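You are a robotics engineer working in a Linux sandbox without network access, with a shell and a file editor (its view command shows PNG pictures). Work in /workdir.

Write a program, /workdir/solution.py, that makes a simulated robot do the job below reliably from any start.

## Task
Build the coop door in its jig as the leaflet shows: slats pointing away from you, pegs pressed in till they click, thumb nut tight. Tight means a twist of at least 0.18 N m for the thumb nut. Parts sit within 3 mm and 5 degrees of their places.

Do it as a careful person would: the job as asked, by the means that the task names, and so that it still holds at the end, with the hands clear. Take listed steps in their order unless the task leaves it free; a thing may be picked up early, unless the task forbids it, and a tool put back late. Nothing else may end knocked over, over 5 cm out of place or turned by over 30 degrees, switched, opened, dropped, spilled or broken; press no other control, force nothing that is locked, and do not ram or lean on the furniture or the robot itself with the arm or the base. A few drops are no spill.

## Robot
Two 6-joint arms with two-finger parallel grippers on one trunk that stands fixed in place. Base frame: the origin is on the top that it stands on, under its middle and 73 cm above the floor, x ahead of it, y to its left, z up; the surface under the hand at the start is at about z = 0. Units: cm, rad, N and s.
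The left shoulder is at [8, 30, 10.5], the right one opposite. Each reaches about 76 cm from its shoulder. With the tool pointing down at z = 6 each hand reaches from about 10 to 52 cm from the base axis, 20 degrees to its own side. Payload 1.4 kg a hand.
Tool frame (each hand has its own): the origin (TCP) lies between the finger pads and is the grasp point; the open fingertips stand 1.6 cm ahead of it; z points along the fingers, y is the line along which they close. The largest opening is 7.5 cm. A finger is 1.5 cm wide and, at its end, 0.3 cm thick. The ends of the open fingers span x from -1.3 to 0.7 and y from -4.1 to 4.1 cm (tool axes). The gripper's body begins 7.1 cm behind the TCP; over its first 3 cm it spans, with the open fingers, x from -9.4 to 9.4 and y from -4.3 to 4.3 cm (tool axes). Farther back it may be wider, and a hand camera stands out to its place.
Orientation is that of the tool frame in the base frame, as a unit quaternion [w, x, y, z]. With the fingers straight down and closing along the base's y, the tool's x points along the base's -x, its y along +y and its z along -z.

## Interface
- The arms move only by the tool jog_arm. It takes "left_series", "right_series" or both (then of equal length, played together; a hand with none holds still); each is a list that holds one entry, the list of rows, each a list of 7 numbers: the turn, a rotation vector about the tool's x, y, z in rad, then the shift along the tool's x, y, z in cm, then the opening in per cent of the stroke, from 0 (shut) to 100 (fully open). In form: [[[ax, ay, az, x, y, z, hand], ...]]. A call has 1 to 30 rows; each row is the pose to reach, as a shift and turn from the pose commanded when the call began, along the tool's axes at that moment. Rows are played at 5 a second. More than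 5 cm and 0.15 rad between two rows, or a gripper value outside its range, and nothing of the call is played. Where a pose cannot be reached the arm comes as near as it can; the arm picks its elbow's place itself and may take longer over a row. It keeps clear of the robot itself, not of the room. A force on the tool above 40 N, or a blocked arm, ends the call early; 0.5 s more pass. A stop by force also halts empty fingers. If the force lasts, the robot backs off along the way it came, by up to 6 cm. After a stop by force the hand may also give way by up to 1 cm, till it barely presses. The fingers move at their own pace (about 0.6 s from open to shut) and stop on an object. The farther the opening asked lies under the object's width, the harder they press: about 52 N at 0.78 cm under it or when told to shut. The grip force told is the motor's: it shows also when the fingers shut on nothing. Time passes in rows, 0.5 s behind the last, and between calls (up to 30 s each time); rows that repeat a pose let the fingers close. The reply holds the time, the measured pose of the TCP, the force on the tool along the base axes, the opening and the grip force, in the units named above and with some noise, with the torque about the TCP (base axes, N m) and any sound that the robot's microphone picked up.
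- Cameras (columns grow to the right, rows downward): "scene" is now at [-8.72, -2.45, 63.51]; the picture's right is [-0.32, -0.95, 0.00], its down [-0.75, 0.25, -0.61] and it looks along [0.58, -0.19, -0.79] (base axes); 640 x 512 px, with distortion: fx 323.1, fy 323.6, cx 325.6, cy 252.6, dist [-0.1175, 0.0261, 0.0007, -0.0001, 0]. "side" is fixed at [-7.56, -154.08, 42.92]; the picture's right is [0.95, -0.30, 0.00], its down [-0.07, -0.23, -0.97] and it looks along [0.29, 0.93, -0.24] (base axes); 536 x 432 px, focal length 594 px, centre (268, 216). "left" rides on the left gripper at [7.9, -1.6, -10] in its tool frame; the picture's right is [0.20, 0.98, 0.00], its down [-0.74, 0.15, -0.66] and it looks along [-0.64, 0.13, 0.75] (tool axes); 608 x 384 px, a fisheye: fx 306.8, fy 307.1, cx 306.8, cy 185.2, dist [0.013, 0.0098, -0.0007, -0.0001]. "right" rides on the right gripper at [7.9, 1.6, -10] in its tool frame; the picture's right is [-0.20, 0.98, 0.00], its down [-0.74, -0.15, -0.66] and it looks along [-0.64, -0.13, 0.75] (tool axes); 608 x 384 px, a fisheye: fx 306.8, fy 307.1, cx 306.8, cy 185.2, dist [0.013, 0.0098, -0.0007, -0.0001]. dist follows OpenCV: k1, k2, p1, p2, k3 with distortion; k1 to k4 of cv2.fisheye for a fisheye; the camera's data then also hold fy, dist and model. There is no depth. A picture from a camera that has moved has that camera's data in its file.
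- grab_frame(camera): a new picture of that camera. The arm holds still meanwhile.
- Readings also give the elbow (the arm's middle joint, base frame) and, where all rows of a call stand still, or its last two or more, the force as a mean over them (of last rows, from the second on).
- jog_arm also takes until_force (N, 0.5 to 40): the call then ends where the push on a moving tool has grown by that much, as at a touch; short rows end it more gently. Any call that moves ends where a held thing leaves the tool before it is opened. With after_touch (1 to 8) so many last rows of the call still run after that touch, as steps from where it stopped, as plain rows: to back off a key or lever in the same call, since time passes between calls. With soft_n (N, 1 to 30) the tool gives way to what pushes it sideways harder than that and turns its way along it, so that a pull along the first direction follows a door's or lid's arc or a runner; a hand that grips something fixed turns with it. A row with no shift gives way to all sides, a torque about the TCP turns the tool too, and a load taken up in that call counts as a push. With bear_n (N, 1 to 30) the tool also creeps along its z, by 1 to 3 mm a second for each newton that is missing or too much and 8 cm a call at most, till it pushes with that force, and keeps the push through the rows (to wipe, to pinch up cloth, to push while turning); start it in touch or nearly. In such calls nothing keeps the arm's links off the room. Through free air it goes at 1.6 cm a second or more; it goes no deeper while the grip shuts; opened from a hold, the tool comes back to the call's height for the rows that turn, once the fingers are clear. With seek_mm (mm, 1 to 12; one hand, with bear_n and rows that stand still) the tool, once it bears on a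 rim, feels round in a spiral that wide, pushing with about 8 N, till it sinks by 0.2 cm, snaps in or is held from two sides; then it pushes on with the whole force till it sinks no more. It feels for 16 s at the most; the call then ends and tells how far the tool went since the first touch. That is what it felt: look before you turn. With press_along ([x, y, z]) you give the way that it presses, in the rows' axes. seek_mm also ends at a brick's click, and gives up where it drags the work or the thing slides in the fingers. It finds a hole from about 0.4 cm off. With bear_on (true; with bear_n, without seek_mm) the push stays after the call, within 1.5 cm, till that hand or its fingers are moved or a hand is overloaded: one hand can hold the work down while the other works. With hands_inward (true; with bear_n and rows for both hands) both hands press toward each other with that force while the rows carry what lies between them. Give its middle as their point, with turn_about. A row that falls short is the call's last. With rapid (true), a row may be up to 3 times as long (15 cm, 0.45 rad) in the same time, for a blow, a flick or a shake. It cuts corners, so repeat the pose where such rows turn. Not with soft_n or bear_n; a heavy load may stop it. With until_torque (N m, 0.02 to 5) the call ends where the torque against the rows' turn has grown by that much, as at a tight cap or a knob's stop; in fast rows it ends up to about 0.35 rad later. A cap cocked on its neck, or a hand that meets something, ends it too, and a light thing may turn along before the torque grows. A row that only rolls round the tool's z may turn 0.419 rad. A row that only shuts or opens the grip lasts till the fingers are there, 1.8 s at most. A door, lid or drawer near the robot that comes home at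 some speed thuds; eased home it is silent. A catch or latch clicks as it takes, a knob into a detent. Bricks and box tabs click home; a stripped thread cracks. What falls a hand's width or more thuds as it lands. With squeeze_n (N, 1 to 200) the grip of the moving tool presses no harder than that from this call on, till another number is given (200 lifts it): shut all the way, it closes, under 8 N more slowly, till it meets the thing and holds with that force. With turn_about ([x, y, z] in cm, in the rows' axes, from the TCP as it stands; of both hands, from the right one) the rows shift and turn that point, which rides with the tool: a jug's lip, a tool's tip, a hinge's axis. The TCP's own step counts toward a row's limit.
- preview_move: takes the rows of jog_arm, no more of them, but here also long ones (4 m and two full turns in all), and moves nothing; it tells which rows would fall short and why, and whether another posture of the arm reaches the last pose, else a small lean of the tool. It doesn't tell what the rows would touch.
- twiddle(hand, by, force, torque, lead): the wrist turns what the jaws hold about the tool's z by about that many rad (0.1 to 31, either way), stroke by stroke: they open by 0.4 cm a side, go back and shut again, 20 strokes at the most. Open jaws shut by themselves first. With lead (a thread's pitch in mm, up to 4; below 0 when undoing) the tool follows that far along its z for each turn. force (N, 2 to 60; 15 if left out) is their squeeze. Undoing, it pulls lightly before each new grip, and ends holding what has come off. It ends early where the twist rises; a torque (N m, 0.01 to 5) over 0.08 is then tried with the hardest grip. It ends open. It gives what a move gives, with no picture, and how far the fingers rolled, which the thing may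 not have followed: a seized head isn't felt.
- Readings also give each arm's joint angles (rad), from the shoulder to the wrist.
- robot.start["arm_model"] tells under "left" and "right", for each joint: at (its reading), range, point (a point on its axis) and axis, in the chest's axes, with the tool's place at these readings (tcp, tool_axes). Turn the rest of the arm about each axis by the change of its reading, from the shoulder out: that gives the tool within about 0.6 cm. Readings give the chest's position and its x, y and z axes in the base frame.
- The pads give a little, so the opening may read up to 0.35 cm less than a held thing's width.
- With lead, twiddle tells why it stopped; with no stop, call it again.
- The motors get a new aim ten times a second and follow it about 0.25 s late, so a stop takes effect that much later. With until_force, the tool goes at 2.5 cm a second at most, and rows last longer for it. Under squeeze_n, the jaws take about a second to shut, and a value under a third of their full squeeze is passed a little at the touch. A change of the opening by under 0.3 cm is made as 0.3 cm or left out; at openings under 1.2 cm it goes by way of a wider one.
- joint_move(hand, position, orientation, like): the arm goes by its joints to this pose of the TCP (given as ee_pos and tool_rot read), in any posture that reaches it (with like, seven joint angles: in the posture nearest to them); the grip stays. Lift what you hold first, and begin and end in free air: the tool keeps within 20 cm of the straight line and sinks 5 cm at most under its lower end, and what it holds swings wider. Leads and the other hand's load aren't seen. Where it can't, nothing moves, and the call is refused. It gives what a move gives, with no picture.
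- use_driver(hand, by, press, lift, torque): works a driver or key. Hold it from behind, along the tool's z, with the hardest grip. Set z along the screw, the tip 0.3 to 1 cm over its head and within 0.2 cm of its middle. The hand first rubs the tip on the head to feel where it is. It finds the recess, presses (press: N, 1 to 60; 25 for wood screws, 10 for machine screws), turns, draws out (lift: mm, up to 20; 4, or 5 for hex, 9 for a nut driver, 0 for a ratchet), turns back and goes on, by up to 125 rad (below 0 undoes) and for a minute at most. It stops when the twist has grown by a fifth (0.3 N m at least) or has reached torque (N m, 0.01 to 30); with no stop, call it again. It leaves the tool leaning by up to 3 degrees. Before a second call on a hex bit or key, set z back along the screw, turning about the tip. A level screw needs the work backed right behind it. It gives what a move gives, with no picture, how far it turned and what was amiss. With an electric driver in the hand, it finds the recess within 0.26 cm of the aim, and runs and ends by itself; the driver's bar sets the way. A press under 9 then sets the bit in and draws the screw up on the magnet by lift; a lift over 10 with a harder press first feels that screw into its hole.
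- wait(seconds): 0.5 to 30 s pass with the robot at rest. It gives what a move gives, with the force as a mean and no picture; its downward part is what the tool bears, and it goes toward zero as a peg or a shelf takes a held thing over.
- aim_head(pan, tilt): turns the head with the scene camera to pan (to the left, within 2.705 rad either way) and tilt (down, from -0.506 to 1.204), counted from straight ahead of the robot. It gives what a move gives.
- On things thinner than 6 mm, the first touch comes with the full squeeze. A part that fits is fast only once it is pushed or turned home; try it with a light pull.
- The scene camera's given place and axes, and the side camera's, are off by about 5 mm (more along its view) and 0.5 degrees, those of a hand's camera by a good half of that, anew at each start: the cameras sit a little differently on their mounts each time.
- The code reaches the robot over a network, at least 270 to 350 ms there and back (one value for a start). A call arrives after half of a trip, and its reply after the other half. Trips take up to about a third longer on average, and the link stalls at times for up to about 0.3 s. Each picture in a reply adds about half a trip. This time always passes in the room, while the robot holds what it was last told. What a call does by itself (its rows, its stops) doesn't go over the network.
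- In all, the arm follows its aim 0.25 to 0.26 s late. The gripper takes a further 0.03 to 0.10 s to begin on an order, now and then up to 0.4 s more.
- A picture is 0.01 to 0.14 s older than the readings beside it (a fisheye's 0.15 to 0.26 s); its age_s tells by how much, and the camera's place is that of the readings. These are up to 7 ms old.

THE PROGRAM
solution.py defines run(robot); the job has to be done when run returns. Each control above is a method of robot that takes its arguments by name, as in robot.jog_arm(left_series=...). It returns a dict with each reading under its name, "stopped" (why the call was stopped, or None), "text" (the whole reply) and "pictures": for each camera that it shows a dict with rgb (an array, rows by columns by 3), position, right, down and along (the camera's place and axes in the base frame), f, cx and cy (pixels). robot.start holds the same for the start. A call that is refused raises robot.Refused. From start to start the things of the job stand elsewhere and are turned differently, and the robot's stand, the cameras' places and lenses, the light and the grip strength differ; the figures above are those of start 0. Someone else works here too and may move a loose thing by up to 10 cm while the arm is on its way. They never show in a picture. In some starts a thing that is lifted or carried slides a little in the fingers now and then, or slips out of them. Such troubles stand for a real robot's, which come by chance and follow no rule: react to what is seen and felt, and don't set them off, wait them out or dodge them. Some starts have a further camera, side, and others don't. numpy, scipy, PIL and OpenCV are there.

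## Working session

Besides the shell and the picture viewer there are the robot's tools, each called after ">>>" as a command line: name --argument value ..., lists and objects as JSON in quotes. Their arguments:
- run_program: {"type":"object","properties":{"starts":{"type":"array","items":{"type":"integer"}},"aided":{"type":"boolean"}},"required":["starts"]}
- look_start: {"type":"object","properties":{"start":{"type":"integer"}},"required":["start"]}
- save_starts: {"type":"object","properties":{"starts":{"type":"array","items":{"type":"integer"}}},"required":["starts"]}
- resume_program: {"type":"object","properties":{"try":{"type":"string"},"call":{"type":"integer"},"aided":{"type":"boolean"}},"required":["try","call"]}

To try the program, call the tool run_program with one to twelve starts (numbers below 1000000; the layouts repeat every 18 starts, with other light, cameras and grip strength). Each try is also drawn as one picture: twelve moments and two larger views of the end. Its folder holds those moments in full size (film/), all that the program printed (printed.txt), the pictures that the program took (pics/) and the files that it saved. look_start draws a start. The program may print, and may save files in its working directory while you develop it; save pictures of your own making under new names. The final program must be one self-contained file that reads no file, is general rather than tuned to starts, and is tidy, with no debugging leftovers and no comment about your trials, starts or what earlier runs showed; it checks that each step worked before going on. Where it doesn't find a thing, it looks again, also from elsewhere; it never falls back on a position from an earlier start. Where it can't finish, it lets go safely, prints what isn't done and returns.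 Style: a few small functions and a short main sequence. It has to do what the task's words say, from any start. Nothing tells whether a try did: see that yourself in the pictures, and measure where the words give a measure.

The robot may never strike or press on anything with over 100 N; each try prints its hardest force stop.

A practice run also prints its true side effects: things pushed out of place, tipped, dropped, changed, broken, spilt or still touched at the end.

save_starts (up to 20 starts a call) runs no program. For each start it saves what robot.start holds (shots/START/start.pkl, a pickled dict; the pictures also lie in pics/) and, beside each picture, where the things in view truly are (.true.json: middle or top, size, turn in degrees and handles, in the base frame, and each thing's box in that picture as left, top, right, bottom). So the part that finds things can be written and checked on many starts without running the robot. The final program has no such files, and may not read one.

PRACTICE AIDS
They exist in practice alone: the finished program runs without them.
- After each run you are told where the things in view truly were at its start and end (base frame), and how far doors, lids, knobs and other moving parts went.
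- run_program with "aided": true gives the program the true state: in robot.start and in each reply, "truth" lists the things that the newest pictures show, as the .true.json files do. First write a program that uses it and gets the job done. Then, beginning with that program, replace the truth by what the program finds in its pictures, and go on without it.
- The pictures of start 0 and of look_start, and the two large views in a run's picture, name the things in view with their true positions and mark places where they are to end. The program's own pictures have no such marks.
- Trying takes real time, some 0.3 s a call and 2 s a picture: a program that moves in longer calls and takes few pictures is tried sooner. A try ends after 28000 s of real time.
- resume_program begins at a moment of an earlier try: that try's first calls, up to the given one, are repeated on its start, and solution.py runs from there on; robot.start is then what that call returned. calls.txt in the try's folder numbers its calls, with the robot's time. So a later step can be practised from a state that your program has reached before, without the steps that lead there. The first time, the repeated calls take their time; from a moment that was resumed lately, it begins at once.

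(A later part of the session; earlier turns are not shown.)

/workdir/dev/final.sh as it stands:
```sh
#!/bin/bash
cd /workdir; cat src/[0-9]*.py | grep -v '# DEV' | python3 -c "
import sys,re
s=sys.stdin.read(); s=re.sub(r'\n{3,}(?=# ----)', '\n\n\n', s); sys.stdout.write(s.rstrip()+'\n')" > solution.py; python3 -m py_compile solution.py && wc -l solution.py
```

```bash
cd /workdir && dev/final.sh && cp solution.py tmp/solution_043.py && rm -rf tmp/src_043 && cp -r src tmp/src_043 && awk '{ if (length($0)>m) m=length($0) } END {print m}' solution.py && grep -n -i 'DEV\|truth\|open(' solution.py; sed -n 1,520p solution.py
```

```text
1564 solution.py
144
"""Builds the coop door in its jig: brace, four slats, eight pegs, turn button, thumb nut.

Lengths are in cm, headings and tilts in degrees, poses are 4 x 4 matrices in the base frame.
"""
import cv2
import numpy as np
from scipy import ndimage
from scipy.optimize import least_squares
from scipy.spatial.transform import Rotation

inv, norm = np.linalg.inv, np.linalg.norm


class Trouble(Exception):
    """A step can't be finished."""


class Lost(Exception):
    """A step has to begin anew: its part has left the hand or won't go in, or the arm's way is barred."""


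# ---------------------------------------------------------------- geometry

def pose(shift=(0, 0, 0), turn=(0, 0, 0)):
    """Pose (or array of poses) from a shift and a rotation vector."""
    shift, turn = np.broadcast_arrays(np.asarray(shift, float), np.asarray(turn, float))
    M = np.zeros(shift.shape[:-1] + (4, 4))
    M[..., :3, :3] = Rotation.from_rotvec(turn.reshape(-1, 3).copy()).as_matrix().reshape(M[..., :3, :3].shape)
    M[..., :3, 3], M[..., 3, 3] = shift, 1
    return M


def from_axes(axes, place):
    u, _, vt = np.linalg.svd(np.transpose(axes))
    M = pose(place)
    M[:3, :3] = u @ vt
    return M


def twist(M):
    """Rotation vector and shift of a pose, as six numbers."""
    return np.concatenate([Rotation.from_matrix(M[..., :3, :3]).as_rotvec(), M[..., :3, 3]], -1)


def about(axis, degrees):
    return pose(turn=np.radians(degrees)[..., None] * np.eye(3)[axis])


def flat(x, y, z=0.0, yaw=0.0):
    return pose(np.stack(np.broadcast_arrays(x, y, z), -1)) @ about(2, np.asarray(yaw, float))


def tool(x, y, z, yaw=0.0, tilt=0.0):
    """Tool pose. Yaw is the heading from the hand's camera to its fingers; tilt swings them that way."""
    return flat(x, y, z, yaw) @ about(1, 180.0 - np.asarray(tilt, float))


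def up(height):
    return flat(0, 0, height)


def carry(M, points):
    """Points moved by a pose (or by each of an array of poses)."""
    return np.asarray(points, float) @ np.swapaxes(M[..., :3, :3], -1, -2) + M[..., None, :3, 3]


def heading(M):
    return np.degrees(np.arctan2(M[..., 1, 0], M[..., 0, 0]))


def wrap(degrees, period=360):
    return (degrees + period / 2) % period - period / 2


def combos(*values):
    """Every combination of the values, as one flat array for each."""
    return [a.ravel().astype(float) for a in np.meshgrid(*values, indexing="ij")]


# ---------------------------------------------------------------- the things, each in its own axes as it lies

def prism(outline, low, high):
    return np.array([[x, y, z] for z in (low, high) for x, y in outline], float)


def box(xs, ys, zs):
    return np.array([[x, y, z] for x in xs for y in ys for z in zs], float)


def circle(radius, corners=16):
    return radius * np.stack([f(np.arange(corners) * 2 * np.pi / corners) for f in (np.cos, np.sin)], 1)


def ramp(value, none, full):
    return np.clip((value - none) / (full - none), 0, 1)


class Kind:
    """A kind of thing: its convex pieces, its holes, and its tones beyond the table's (typical ones, and a test)."""

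    def __init__(self, name, pieces, tones, likeness, period=180, holes=()):
        self.name, self.pieces, self.likeness, self.period = name, pieces, likeness, period
        self.tones, self.holes = np.array(tones, np.float32), np.reshape(holes, (-1, 3))
        self.points = np.concatenate(pieces)
        self.length, self.width, self.height = np.ptp(self.points, axis=0)
        # To count as found: how much of one has to be in view, how well it has to fit, how many of its holes have to show.
        needs = {"peg": (0.4, 0.78, 0), "thumb nut": (0.6, 0.55, 1), "peg block": (0.3, 0.6, 3)}
        self.least_shown, self.least_score, self.least_holes = needs.get(name, (0.6, 0.55, 0))


class Thing:
    """A loose thing and where it was last seen. The doubt is the greater the farther and poorer that view was."""

    def __init__(self, kind, M, doubt=np.inf):
        self.kind, self.pose, self.doubt = kind, M, doubt


TABLE, WALL = np.array([[-4, -79], [74, 42]]), 44.5
FRAME_TOP, SLAT_THICK, BLOCK_TOP, NUT_THICK = 3.4, 1.2, 2.2, 1.6
DOOR_TOP, BRACE_SEAT, BOSS_TOP, STUD_TOP = FRAME_TOP + SLAT_THICK, 1.8, 4.7, 7.4
GROOVES = 6.2 * (np.arange(4) - 1.5)
HOLES = np.array([[x, y, FRAME_TOP] for x in (9.5, -9.5) for y in GROOVES])
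STUD = (0, -14)
JIG = [box((-13.7, 13.7), (-18.2, 18.2), (0, 2.5)), box((-16.8, 14.9), (-18.55, 18.55), (0, 1.25)),
       box((-15.7, -14), (-14.5, 14.5), (0, 4.3)), box((-11.5, 11.5), (-16, 16), (0, 3.7)),
       box((-7, 7), (13, 16.6), (0, 4.8)), box((-1.3, 1.3), (-15.3, -12.7), (0, BOSS_TOP)),
       box((-0.3, 0.3), (-14.3, -13.7), (0, STUD_TOP))]
LEAFLET, LEAFLET_LEAN = box((0, 8), (-21.3, 21.3), (0, 30)), 25.0

# An upright peg has its tip at the origin. A lying one rests on its head's rim and on its shank, tip ahead.
UPRIGHT_PEG = [np.r_[prism(circle(0.79), 2.6, 3.6), prism(circle(0.6), 3.79, 3.8)],
               np.r_[prism(circle(0.4), 0.6, 2.6), prism(circle(0.22), 0, 0.01)]]
PEG_LYING = flat(1.87, 0, 0.29) @ about(1, -79.0)

BRACE = Kind("brace", [prism([(-14.05, 0), (-13.05, 1.6), (11.5, 1.6), (14.05, 0), (13.05, -1.6), (-11.5, -1.6)], 0, 1.6)], (0, 0, 0.08),
             lambda light, red, yellow: ramp(yellow - red, 0.02, 0.06) * ramp(yellow, 0.34, 0.26) * ramp(red, -0.25, -0.15))
SLAT = Kind("slat", [prism([(-14, -2.4), (-14, 2.4), (11.76, 2.4), (14.16, 0), (11.76, -2.4)], 0, SLAT_THICK)], (0, 0.08, 0.47),
            lambda light, red, yellow: ramp(yellow - abs(red), 0.17, 0.3), 360, [(-9.5, 0, SLAT_THICK), (9.5, 0, SLAT_THICK)])
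PEG = Kind("peg", [carry(PEG_LYING, piece) for piece in UPRIGHT_PEG], (0, 0.115, 0.06),
           lambda light, red, yellow: ramp(red, 0.04, 0.09) * ramp(red, 0.34, 0.26) * ramp(yellow, 0.3, 0.2), 360)
BUTTON = Kind("turn button", [box((-3.4, 3.4), (-1, 1), (0, 1.2))], (0, -0.7, 0.14),
              lambda light, red, yellow: ramp(red, -0.25, -0.4), 180, [(0, 0, 1.2)])
NUT = Kind("thumb nut", [prism(circle(1.4, 8), 0.4, NUT_THICK), prism(circle(0.6, 8), 0, 0.4)], (-0.7, -0.11, -0.19),
           lambda light, red, yellow: np.maximum(ramp(red + yellow + 0.1 * light, -0.17, -0.24), ramp(light, -0.9, -1.25))
           * ramp(red, -0.5, -0.35), 45, [(0, 0, NUT_THICK)])
BLOCK = Kind("peg block", [box((-8, 8), (-4.2, 4.2), (0, BLOCK_TOP))], (0, -0.04, -0.09),
             lambda light, red, yellow: ramp(red + yellow, -0.04, -0.09) * ramp(red + yellow, -0.28, -0.2),
             180, box((-5.7, -1.9, 1.9, 5.7), (-2.2, 2.2), [BLOCK_TOP]))
SMALL = [PEG, BUTTON, NUT]
KINDS = [BRACE, SLAT, *SMALL, BLOCK]


# ---------------------------------------------------------------- pictures

class View:
    """A picture with its lens and pose. Its tones are brightness, red/green and green/blue, all as logs."""

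    def __init__(self, picture):
        self.rgb = np.asarray(picture["rgb"], np.float32)
        self.pose = from_axes([picture["right"], picture["down"], picture["along"]], picture["position"])
        self.focal = np.array([picture["f"], picture.get("fy", picture["f"])])
        self.centre = np.array([picture["cx"], picture["cy"]])
        self.dist = np.r_[picture.get("dist", []), np.zeros(5)]
        self.fisheye = picture.get("model") == "fisheye"
        logs = np.log(cv2.GaussianBlur(self.rgb, (0, 0), 0.7) + 4)
        self.tones = np.dstack([logs.mean(2), logs[..., 0] - logs[..., 1], logs[..., 1] - logs[..., 2]])
        self.clear = np.ones(self.rgb.shape[:2], np.float32)

    def bend(self, d):
        """The lens' distortion of ideal picture coordinates."""
        k, r2 = self.dist, (d * d).sum(-1, keepdims=True)
        if self.fisheye:
            return d * (1 + r2 * (k[0] + r2 * (k[1] + r2 * (k[2] + r2 * k[3]))))
        p, r2 = k[[3, 2]], np.minimum(r2, 3)
        return d * (1 + r2 * (k[0] + r2 * (k[1] + r2 * k[4])) + 2 * (d @ p)[..., None]) + p * r2

    def project(self, local):
        """Pixels of points given in the camera's own axes."""
        side = np.maximum(norm(local[..., :2], axis=-1), 1e-9)
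        scale = np.arctan2(side, local[..., 2]) / side if self.fisheye else 1 / np.maximum(local[..., 2], 1e-3)
        return self.bend(local[..., :2] * scale[..., None]) * self.focal + self.centre

    def pixel(self, points):
        return self.project((np.asarray(points, float) - self.pose[:3, 3]) @ self.pose[:3, :3])

    def ray(self, pixels):
        """Directions of pixels in the camera's own axes."""
        seen = (np.asarray(pixels, float) - self.centre) / self.focal
        d = seen.copy()
        for _ in range(20):
            d += seen - self.bend(d)
        r = np.maximum(norm(d, axis=-1, keepdims=True), 1e-9)
        angle = r if self.fisheye else np.arctan(r)
        return np.concatenate([d / r * np.sin(angle), np.cos(angle)], -1)

    def ground(self, pixels, height):
        """Where the pixels' rays meet a level plane."""
        way = self.ray(pixels) @ self.pose[:3, :3].T
        return self.pose[:3, 3] + way * ((height - self.pose[2, 3]) / np.minimum(way[..., 2], -0.05))[..., None]

    def sample(self, pixels):
        """Tones at a 2-d array of pixels, and whether each is in clear view."""
        u, v = np.moveaxis(pixels, -1, 0).astype(np.float32)
        return (cv2.remap(self.tones, u, v, cv2.INTER_LINEAR, borderMode=cv2.BORDER_REPLICATE),
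                cv2.remap(self.clear, u, v, cv2.INTER_LINEAR) > 0.99)

    def plan(self, low, high, height, step):
        """The view from above of a level rectangle: its points, tones and clear part (rows run along x)."""
        x, y = np.meshgrid(*[np.arange(a, b, step) for a, b in zip(low[:2], high[:2])], indexing="ij")
        points = np.dstack([x, y, np.full_like(x, height)])
        return (points, *self.sample(self.pixel(points)))

    def balance(self, tone):
        """Makes the tones count from the table's: its given colour, and its brightness in this picture."""
        self.tones -= tone
        _, tones, clear = self.plan(*TABLE, 0, 0.7)
        plain = clear & (np.abs(tones[..., 1:]).max(-1) < 0.03)
        self.tones[..., 0] -= np.median(tones[plain, 0] if plain.sum() > 50 else self.tones[..., 0])

    def hide(self, points, margin=2):
        """Marks what lies behind the convex hull of these points as out of view."""
        points = np.asarray(points)
        local = carry(inv(self.pose), (points[:, None] + np.linspace(0, 1, 5)[:, None, None, None] * (points - points[:, None])).reshape(-1, 3))
        local = local[local[:, 2] > (0.05 if self.fisheye else 0.4) * norm(local, axis=1)]
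        if len(local):
            hull = local[cv2.convexHull(np.float32(local[:, :2] / local[:, 2:]), returnPoints=False)[:, 0]]
            edge = np.int32(self.project(np.linspace(hull, np.roll(hull, -1, 0), 12, axis=1).reshape(-1, 3)))
            cv2.fillPoly(self.clear, [edge], 0)
            cv2.polylines(self.clear, [edge], True, 0, 2 * margin)


# ---------------------------------------------------------------- the hand's shape, in the tool frame

# Cuts through a finger: z, and there its ends along x and its thickness.
FINGER = np.array([[1.6, -0.3, 0.7, 0.25], [0.8, -0.95, 0.7, 0.35], [0, -1.5, 0.7, 0.47], [-1.3, -2.4, 0.7, 0.72],
                   [-2.4, -3.6, 0.7, 1.15], [-3.5, -5.5, 0.7, 1.6], [-4.3, -7.3, 0.7, 1.9], [-5.2, -9.4, 0.7, 2.3],
                   [-7, -9.4, 0.7, 2.4]])
PAD = np.array([0.15, 0, 1.12])      # the middle of the pads' ends
# Balls (middle, radius) round the gripper's body and its camera's stalk.
BODY = np.array([[-4.4, 0, -10.5, 4.5], [-4.4, 0, -15, 3.8], [-0.5, 0, -9.5, 3], [-7, 0, -9, 3], [4, 0, -10.7, 1.8]])


def finger_points(opening, across=2):
    """Points on both fingers, by finger and cut."""
    return np.array([[[[x, side * (opening / 2 + y), z] for x in np.linspace(back, front, across) for y in (0, thick)]
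                      for z, back, front, thick in FINGER] for side in (-1, 1)])


def hide_hand(view, hand, opening):
    for finger in finger_points(opening):
        for cuts in (finger[:4], finger[3:]):
            view.hide(carry(hand, cuts.reshape(-1, 3)))
    view.clear[int(0.8 * len(view.clear)):] = 0


def pinch(x, y, z, yaw=0.0, tilt=0.0):
    """The tool pose that has the pads' ends at this point."""
    return tool(x, y, z, yaw, tilt) @ pose(-PAD)


# ---------------------------------------------------------------- arms

JOINTS = [0, 1, 3, 4, 5, 6]
FRICTION = np.array([2.5, 4, 3, 7, 7, 10]) * 1e-3      # how far each joint trails its aim, rad
SHAKE = np.r_[np.repeat(np.linspace(2.2, 0.6, 8) * np.resize([1, -1], 8), 2), 0, 0]
# What an arm's readings are off by, as typical sizes: joint zeros, sag per N m, stand, camera mount, play.
ZEROS, SAG, STAND, MOUNT, PLAY = (slice(i, i + 6) for i in range(0, 30, 6))
SPREAD = np.r_[0.012, 0.02, 0.02, 0.04, 0.04, 0.05, 1e-6, 0.001, 0.001, 0.01, 0.01, 0.005, 2, 2, 0.8, 0.015, 0.015, 1e-6,
               [0.25] * 3, [0.005] * 3, [1e-6] * 3, [0.002] * 3]


class Arm:
    """One arm, driven in true poses by way of its fitted errors."""

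    def __init__(self, robot, side):
        self.robot, self.side, self.reply = robot, side, robot.start
        model, chest = robot.start["arm_model"][side], np.array(robot.start["chest position"])
        self.zero, self.limits = np.array(model["at"])[JOINTS], np.array(model["range"])[JOINTS].T
        self.points, self.axes = np.array(model["point"])[JOINTS] + chest, np.array(model["axis"])[JOINTS]
        self.axes /= norm(self.axes, axis=1, keepdims=True)
        self.home = from_axes(model["tool_axes"], model["tcp"] + chest)
        self.base = self.points[0]
        self.lens = View(robot.start["pictures"][side])
        self.mount = inv(self.reading()) @ self.lens.pose
        hide_hand(self.lens, self.reading(), 7.5)
        self.errors = np.zeros(len(SPREAD))
        self.q = self.joints(self.reading(), self.zero)      # the joint angles last aimed at
        self.opening, self.tone, self.sounds = 7.5, None, ""
        self.barred = np.zeros((0, 6))      # joint angles at which it was stopped in free air

    def read(self, name):
        return self.reply[f"{self.side}_{name}"]

    def reading(self):
        return pose(self.read("ee_pos"), Rotation.from_quat(np.roll(self.read("tool_rot"), -1)).as_rotvec())

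    def chain(self, q):
        """Tool pose, joint places and joint axes of the ideal arm."""
        M, places, axes = np.eye(4), [], []
        for i, (point, axis) in enumerate(zip(self.points, self.axes)):
            link = pose(turn=(q[..., i] - self.zero[i])[..., None] * axis)
            link[..., :3, 3] = point - link[..., :3, :3] @ point
            M = M @ link
            places.append(M[..., :3, :3] @ point + M[..., :3, 3])
            axes.append(M[..., :3, :3] @ axis)
        return M @ self.home, np.stack(places, -2), np.stack(axes, -2)

    def joints(self, goal, q, rounds=4):
        """Joint angles that bring the ideal arm nearest to the goal, starting from q."""
        q = np.broadcast_to(q, goal.shape[:-2] + (6,))
        for _ in range(rounds):
            M, places, axes = self.chain(q)
            turn = np.cross(M[..., :3, :3], goal[..., :3, :3], axis=-2).sum(-1) / 2
            miss = np.concatenate([goal[..., :3, 3] - M[..., :3, 3], 20 * turn], -1)
            rates = np.concatenate([np.cross(axes, M[..., None, :3, 3] - places), 20 * axes], -1)
            step = np.linalg.solve(rates @ np.swapaxes(rates, -1, -2) + 0.2 * np.eye(6), rates @ miss[..., None])[..., 0]
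            step /= np.maximum(1, np.abs(step).max(-1, keepdims=True) / 0.5)
            q = np.clip(q + step, self.limits[0] + 0.03, self.limits[1] - 0.03)
        return q

    def weight(self, q):
        """The torque of the arm's own weight at each joint, N m."""
        M, places, axes = self.chain(q)
        lumps = [(1, 1.3, places[..., 1:3, :].mean(-2)), (2, 0.9, places[..., 2:4, :].mean(-2)),
                 (3, 0.47, places[..., 4, :]), (4, 0.37, places[..., 5, :]), (5, 0.75, carry(M, [[-2, 0, -9]])[..., 0, :])]
        return sum((np.arange(6) <= last) * (axes * np.cross(at[..., None, :] - places, [0, 0, -0.098 * mass])).sum(-1)
                   for last, mass, at in lumps)

    def stand(self, errors):
        return pose(self.base + errors[STAND][:3], errors[STAND][3:]) @ pose(-self.base)

    def true(self, q, errors=None, weight=None):
        """Where the tool really is at these joint readings."""
        errors = self.errors if errors is None else errors
        weight = self.weight(q) if weight is None else weight
        return self.stand(errors) @ self.chain(q + errors[ZEROS] + errors[SAG] * weight + errors[PLAY] * np.tanh(weight / 0.05))[0]

    def eye(self, errors=None):
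        """The hand camera's pose in the tool frame."""
        errors = self.errors if errors is None else errors
        return self.mount @ pose(errors[MOUNT][:3], errors[MOUNT][3:])

    def solve(self, goal, q=None):
        """Joint readings that truly bring the tool to the goal, and whether they do."""
        if q is None:
            way = goal[..., :2, 3] - 18 * goal[..., :2, 2] - self.base[:2]
            bearing = np.arctan2(way[..., 1], way[..., 0])
            roll = np.radians(wrap(np.degrees(bearing - np.arctan2(-goal[..., 0, 1], goal[..., 1, 1]))))
            mirror = self.axes[0, 2]
            q = np.stack(np.broadcast_arrays(mirror * bearing, 0.4, 1.3, 0.9, 1.57, mirror * np.clip(roll, -1.9, 1.9)), -1)
        for rounds in (6, 6, 3):
            q = self.joints(goal @ inv(self.true(q)) @ self.chain(q)[0], q, rounds)
        return q, np.abs((self.true(q) - goal) * [20, 20, 20, 1]).max((-1, -2)) < 0.03

    def aim(self):
        """The true pose last aimed at."""
        return self.true(self.q)

    def where(self):
        """The true pose by the last reading."""
        return self.true(self.joints(self.reading(), self.q))

    def play(self, rows, **options):
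        """Runs rows of joint angles. False if the arm was stopped on the way."""
        for first in range(0, len(rows), 30):
            part = np.array(rows[first:first + 30])
            steps = twist(inv(self.chain(self.q)[0]) @ self.chain(part)[0])
            series = np.c_[steps, np.full(len(part), self.opening / 7.5 * 100)].tolist()
            self.q = part[-1]
            self.reply = self.robot.jog_arm(**{self.side + "_series": [series]}, **options)
            self.sounds += str(self.reply.get("heard", ""))
            if self.reply["stopped"] or "out of reach" in self.reply["text"]:
                self.sync()
                if "left the tool" in str(self.reply["stopped"]):
                    raise Lost
                return False
        return True

    def sync(self, share=1.0):
        """Draws the joint angles last aimed at toward those that are read."""
        self.q = self.q + share * (self.joints(self.reading(), self.q, 8) - self.q)

    def rows(self, waypoints, pace):
        """Rows from the present aim through joint waypoints, at most pace cm apart."""
        rows = [self.q]
        for q in waypoints:
            step = np.diff(self.chain(np.linspace(rows[-1], q, 9))[0], axis=0)
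            need = max(norm(step[:, :3, 3], axis=1).max() / pace, norm(step[:, :3, :3], axis=(1, 2)).max() / 0.17)
            rows += list(np.linspace(rows[-1], q, int(8 * need) + 2)[1:])
        return rows[1:]

    def shake(self, q, size=1.0):
        """Rows that rock the joints about q, less and less, so that friction leaves them there."""
        return list(q + size * SHAKE[:, None] * FRICTION * [1, 1, -1, 1, 1, 1])

    def follow(self, waypoints, pace=3.0, settle=False):
        """Goes through joint waypoints in free air."""
        rows = self.rows(waypoints, pace)
        if not self.play(rows + (self.shake(rows[-1]) if settle else rows[-1:])):
            return False
        if settle:
            self.sync(0.6)
        return True

    def line(self, goal):
        """Joint waypoints of the straight way to the goal."""
        begin = self.aim()
        whole = twist(inv(begin) @ goal)
        parts = np.linspace(0, 1, int(max(norm(whole[3:]) / 3, norm(whole[:3]) / 0.12)) + 2)[1:, None]
        return list(self.solve(begin @ pose(parts * whole[3:], parts * whole[:3]), self.q)[0])

    def move(self, goal, pace=3.0, settle=False):
        return self.follow(self.line(goal), pace, settle)

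    def settle(self, goal, pace=1.5, within=0.1):
        """Comes to rest at the goal, in free air. Returns how far off it is."""
        for limit in (within, 0.3, 0):
            self.move(goal, pace, True)
            off = norm((self.where() - goal)[:3, 3])
            if not limit < off < 0.9 or self.read("wrist_force")[2] > 7:
                break
        return off

    def grip(self, opening, **options):
        self.opening = opening
        self.play([self.q] * 5, **options)
        return self.read("gripper_width")

    def shut(self):
        """Shuts the fingers, gently at first so as not to tip the thing between them."""
        self.grip(0, squeeze_n=6)
        return self.grip(0, squeeze_n=200)

    def snap(self):
        """A picture of the hand's camera, with its true pose and the joint readings that go with it."""
        view = View(self.robot.grab_frame(camera=self.side)["pictures"][self.side])
        view.q = self.joints(view.pose @ inv(self.mount), self.q)
        view.pose = self.true(view.q) @ self.eye()
        return view


# ---------------------------------------------------------------- measuring the arms' errors

FINGERTIPS = np.array([[0.6, -3.92, 1.45], [0.6, 3.92, 1.45]])


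def table_tone(view):
    """The commonest colour on the table top."""
    _, tones, clear = view.plan(*TABLE, 0, 0.7)
    bins = np.arange(-0.5, 0.8, 0.005)
    count = ndimage.gaussian_filter(np.histogram2d(*tones[clear][:, 1:].T, bins=[bins, bins])[0], 3, mode="constant")
    return np.r_[0, bins[list(np.unravel_index(count.argmax(), count.shape))]].astype(np.float32)


def surface_height(ring):
    """The height of the surface with these tones, or None if it is no plain, known one."""
    light, red, yellow = np.median(ring, 0)
    if (np.ptp(np.percentile(ring, [4, 96], axis=0), axis=0) > [0.45, 0.2, 0.3]).any():
        return None
    for height, fits in ((FRAME_TOP, red > 0.3), (SLAT_THICK, yellow > 0.3 and 0 < red < 0.2),
                         (BLOCK_TOP, -0.08 < red < -0.02 and -0.14 < yellow < -0.05 and light > -0.3),
                         (0.0, max(abs(red), abs(yellow)) < 0.05)):
        if fits:
            return height


def find_dots(view, middle, reach=24, step=0.08):
    """Holes and knots: their pixels, and the heights of the surfaces they lie in."""
    points, tones, clear = view.plan(middle - reach, middle + reach, middle[2], step)
    eye = view.pose[:3, 3]
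    clear &= norm(points[..., :2] - eye[:2], axis=2) < 1.9 * (eye[2] - middle[2])
    light = np.ascontiguousarray(tones[..., 0])
    depth = cv2.morphologyEx(light, cv2.MORPH_BLACKHAT, np.ones((int(1.6 / step) | 1,) * 2, np.uint8))
    labels = ndimage.label((depth > 0.3) & (depth > 0.45 * ndimage.maximum_filter(depth, int(0.9 / step))))[0]
    dots, pad = [], int(0.5 / step)
    for number, box in enumerate(ndimage.find_objects(labels), 1):
        sizes = [(s.stop - s.start) * step for s in box]
        box = tuple(slice(max(s.start - pad, 0), s.stop + pad) for s in box)
        if not (0.25 < min(sizes) and max(sizes) < min(1.4, 1.5 * min(sizes)) and clear[box].all()):
            continue
        away = ndimage.distance_transform_edt(labels[box] != number) * step
        ring = tones[box][(away > 0.25) & (away < 0.45)]
        height = surface_height(ring) if depth[box][away == 0].max() > 0.45 else None
        if height is not None:
            dark = np.clip(1 - np.exp(light[box] - np.median(ring[:, 0])) - 0.15, 0, 0.4) * (away < 0.2)
            if dark.any():
                dots.append([*view.pixel((points[box] * dark[..., None]).sum((0, 1)) / dark.sum()), height])
    return np.reshape(dots, (-1, 3))


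def match_dots(seen, known, reach, near):
    """For each seen dot the index of the known one (or -1), after the common shift that pairs the most."""
    if not len(seen):
        return np.zeros(0, int)
    gaps = (known - seen[:, None]) * [1, 1, 50]
    shifts = np.r_[np.zeros((1, 3)), gaps[norm(gaps, axis=2) < reach]]
    misses = norm(gaps - shifts[:, None, None], axis=3)
    best = misses[(np.minimum(misses.min(2), near).sum(1) + 0.15 * norm(shifts, axis=1)).argmin()]
    return np.where(best.min(1) < near, best.argmin(1), -1)


def find_fingertips(arm, views):
    """The pixels of the open fingers' ends, from what stays dark in all the views."""
    light = np.percentile([view.rgb.mean(2) for view in views], 75, axis=0)
    tips = []
    for u, v in views[0].project(carry(inv(arm.mount), FINGERTIPS)).astype(int):
        patch = cv2.resize(light[v - 22:v + 23, u - 22:u + 23], None, fx=5, fy=5, interpolation=cv2.INTER_CUBIC)
        labels = ndimage.label(patch < (np.median(patch[:25]) + np.percentile(patch[-25:], 10)) / 2)[0]
        rows, columns = np.nonzero(labels == np.bincount(labels[labels > 0]).argmax())
        tips.append([u - 22.4 + columns[rows < rows.min() + 10].mean() / 5, v - 22.4 + rows.min() / 5])
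    return np.array(tips)


def fit_errors(arm, views, sights, marks, anchors, tips):
    """Fits the arm's errors so that all sights (view, mark, pixel) of each mark agree. Returns the misses in pixels.

    The first marks are also drawn to their anchors (x, y, doubt).
    """
    which, mark, pixels = sights[:, 0].astype(int), sights[:, 1].astype(int), sights[:, 2:]
    q, lens = np.array([view.q for view in views]), views[0]
```

```bash
cd /workdir; ls runs | tail -30
```

```text
034_start211
035_start104
035_start114
035_start129
035_start136
035_start138
035_start139
035_start141
035_start142
035_start143
035_start144
035_start145
035_start46
036_start114
037_start306
037_start307
037_start308
037_start309
037_start310
037_start311
037_start312
037_start313
037_start314
037_start315
037_start316
037_start317
038_start309
040_start309
041_start309
042_start309
```

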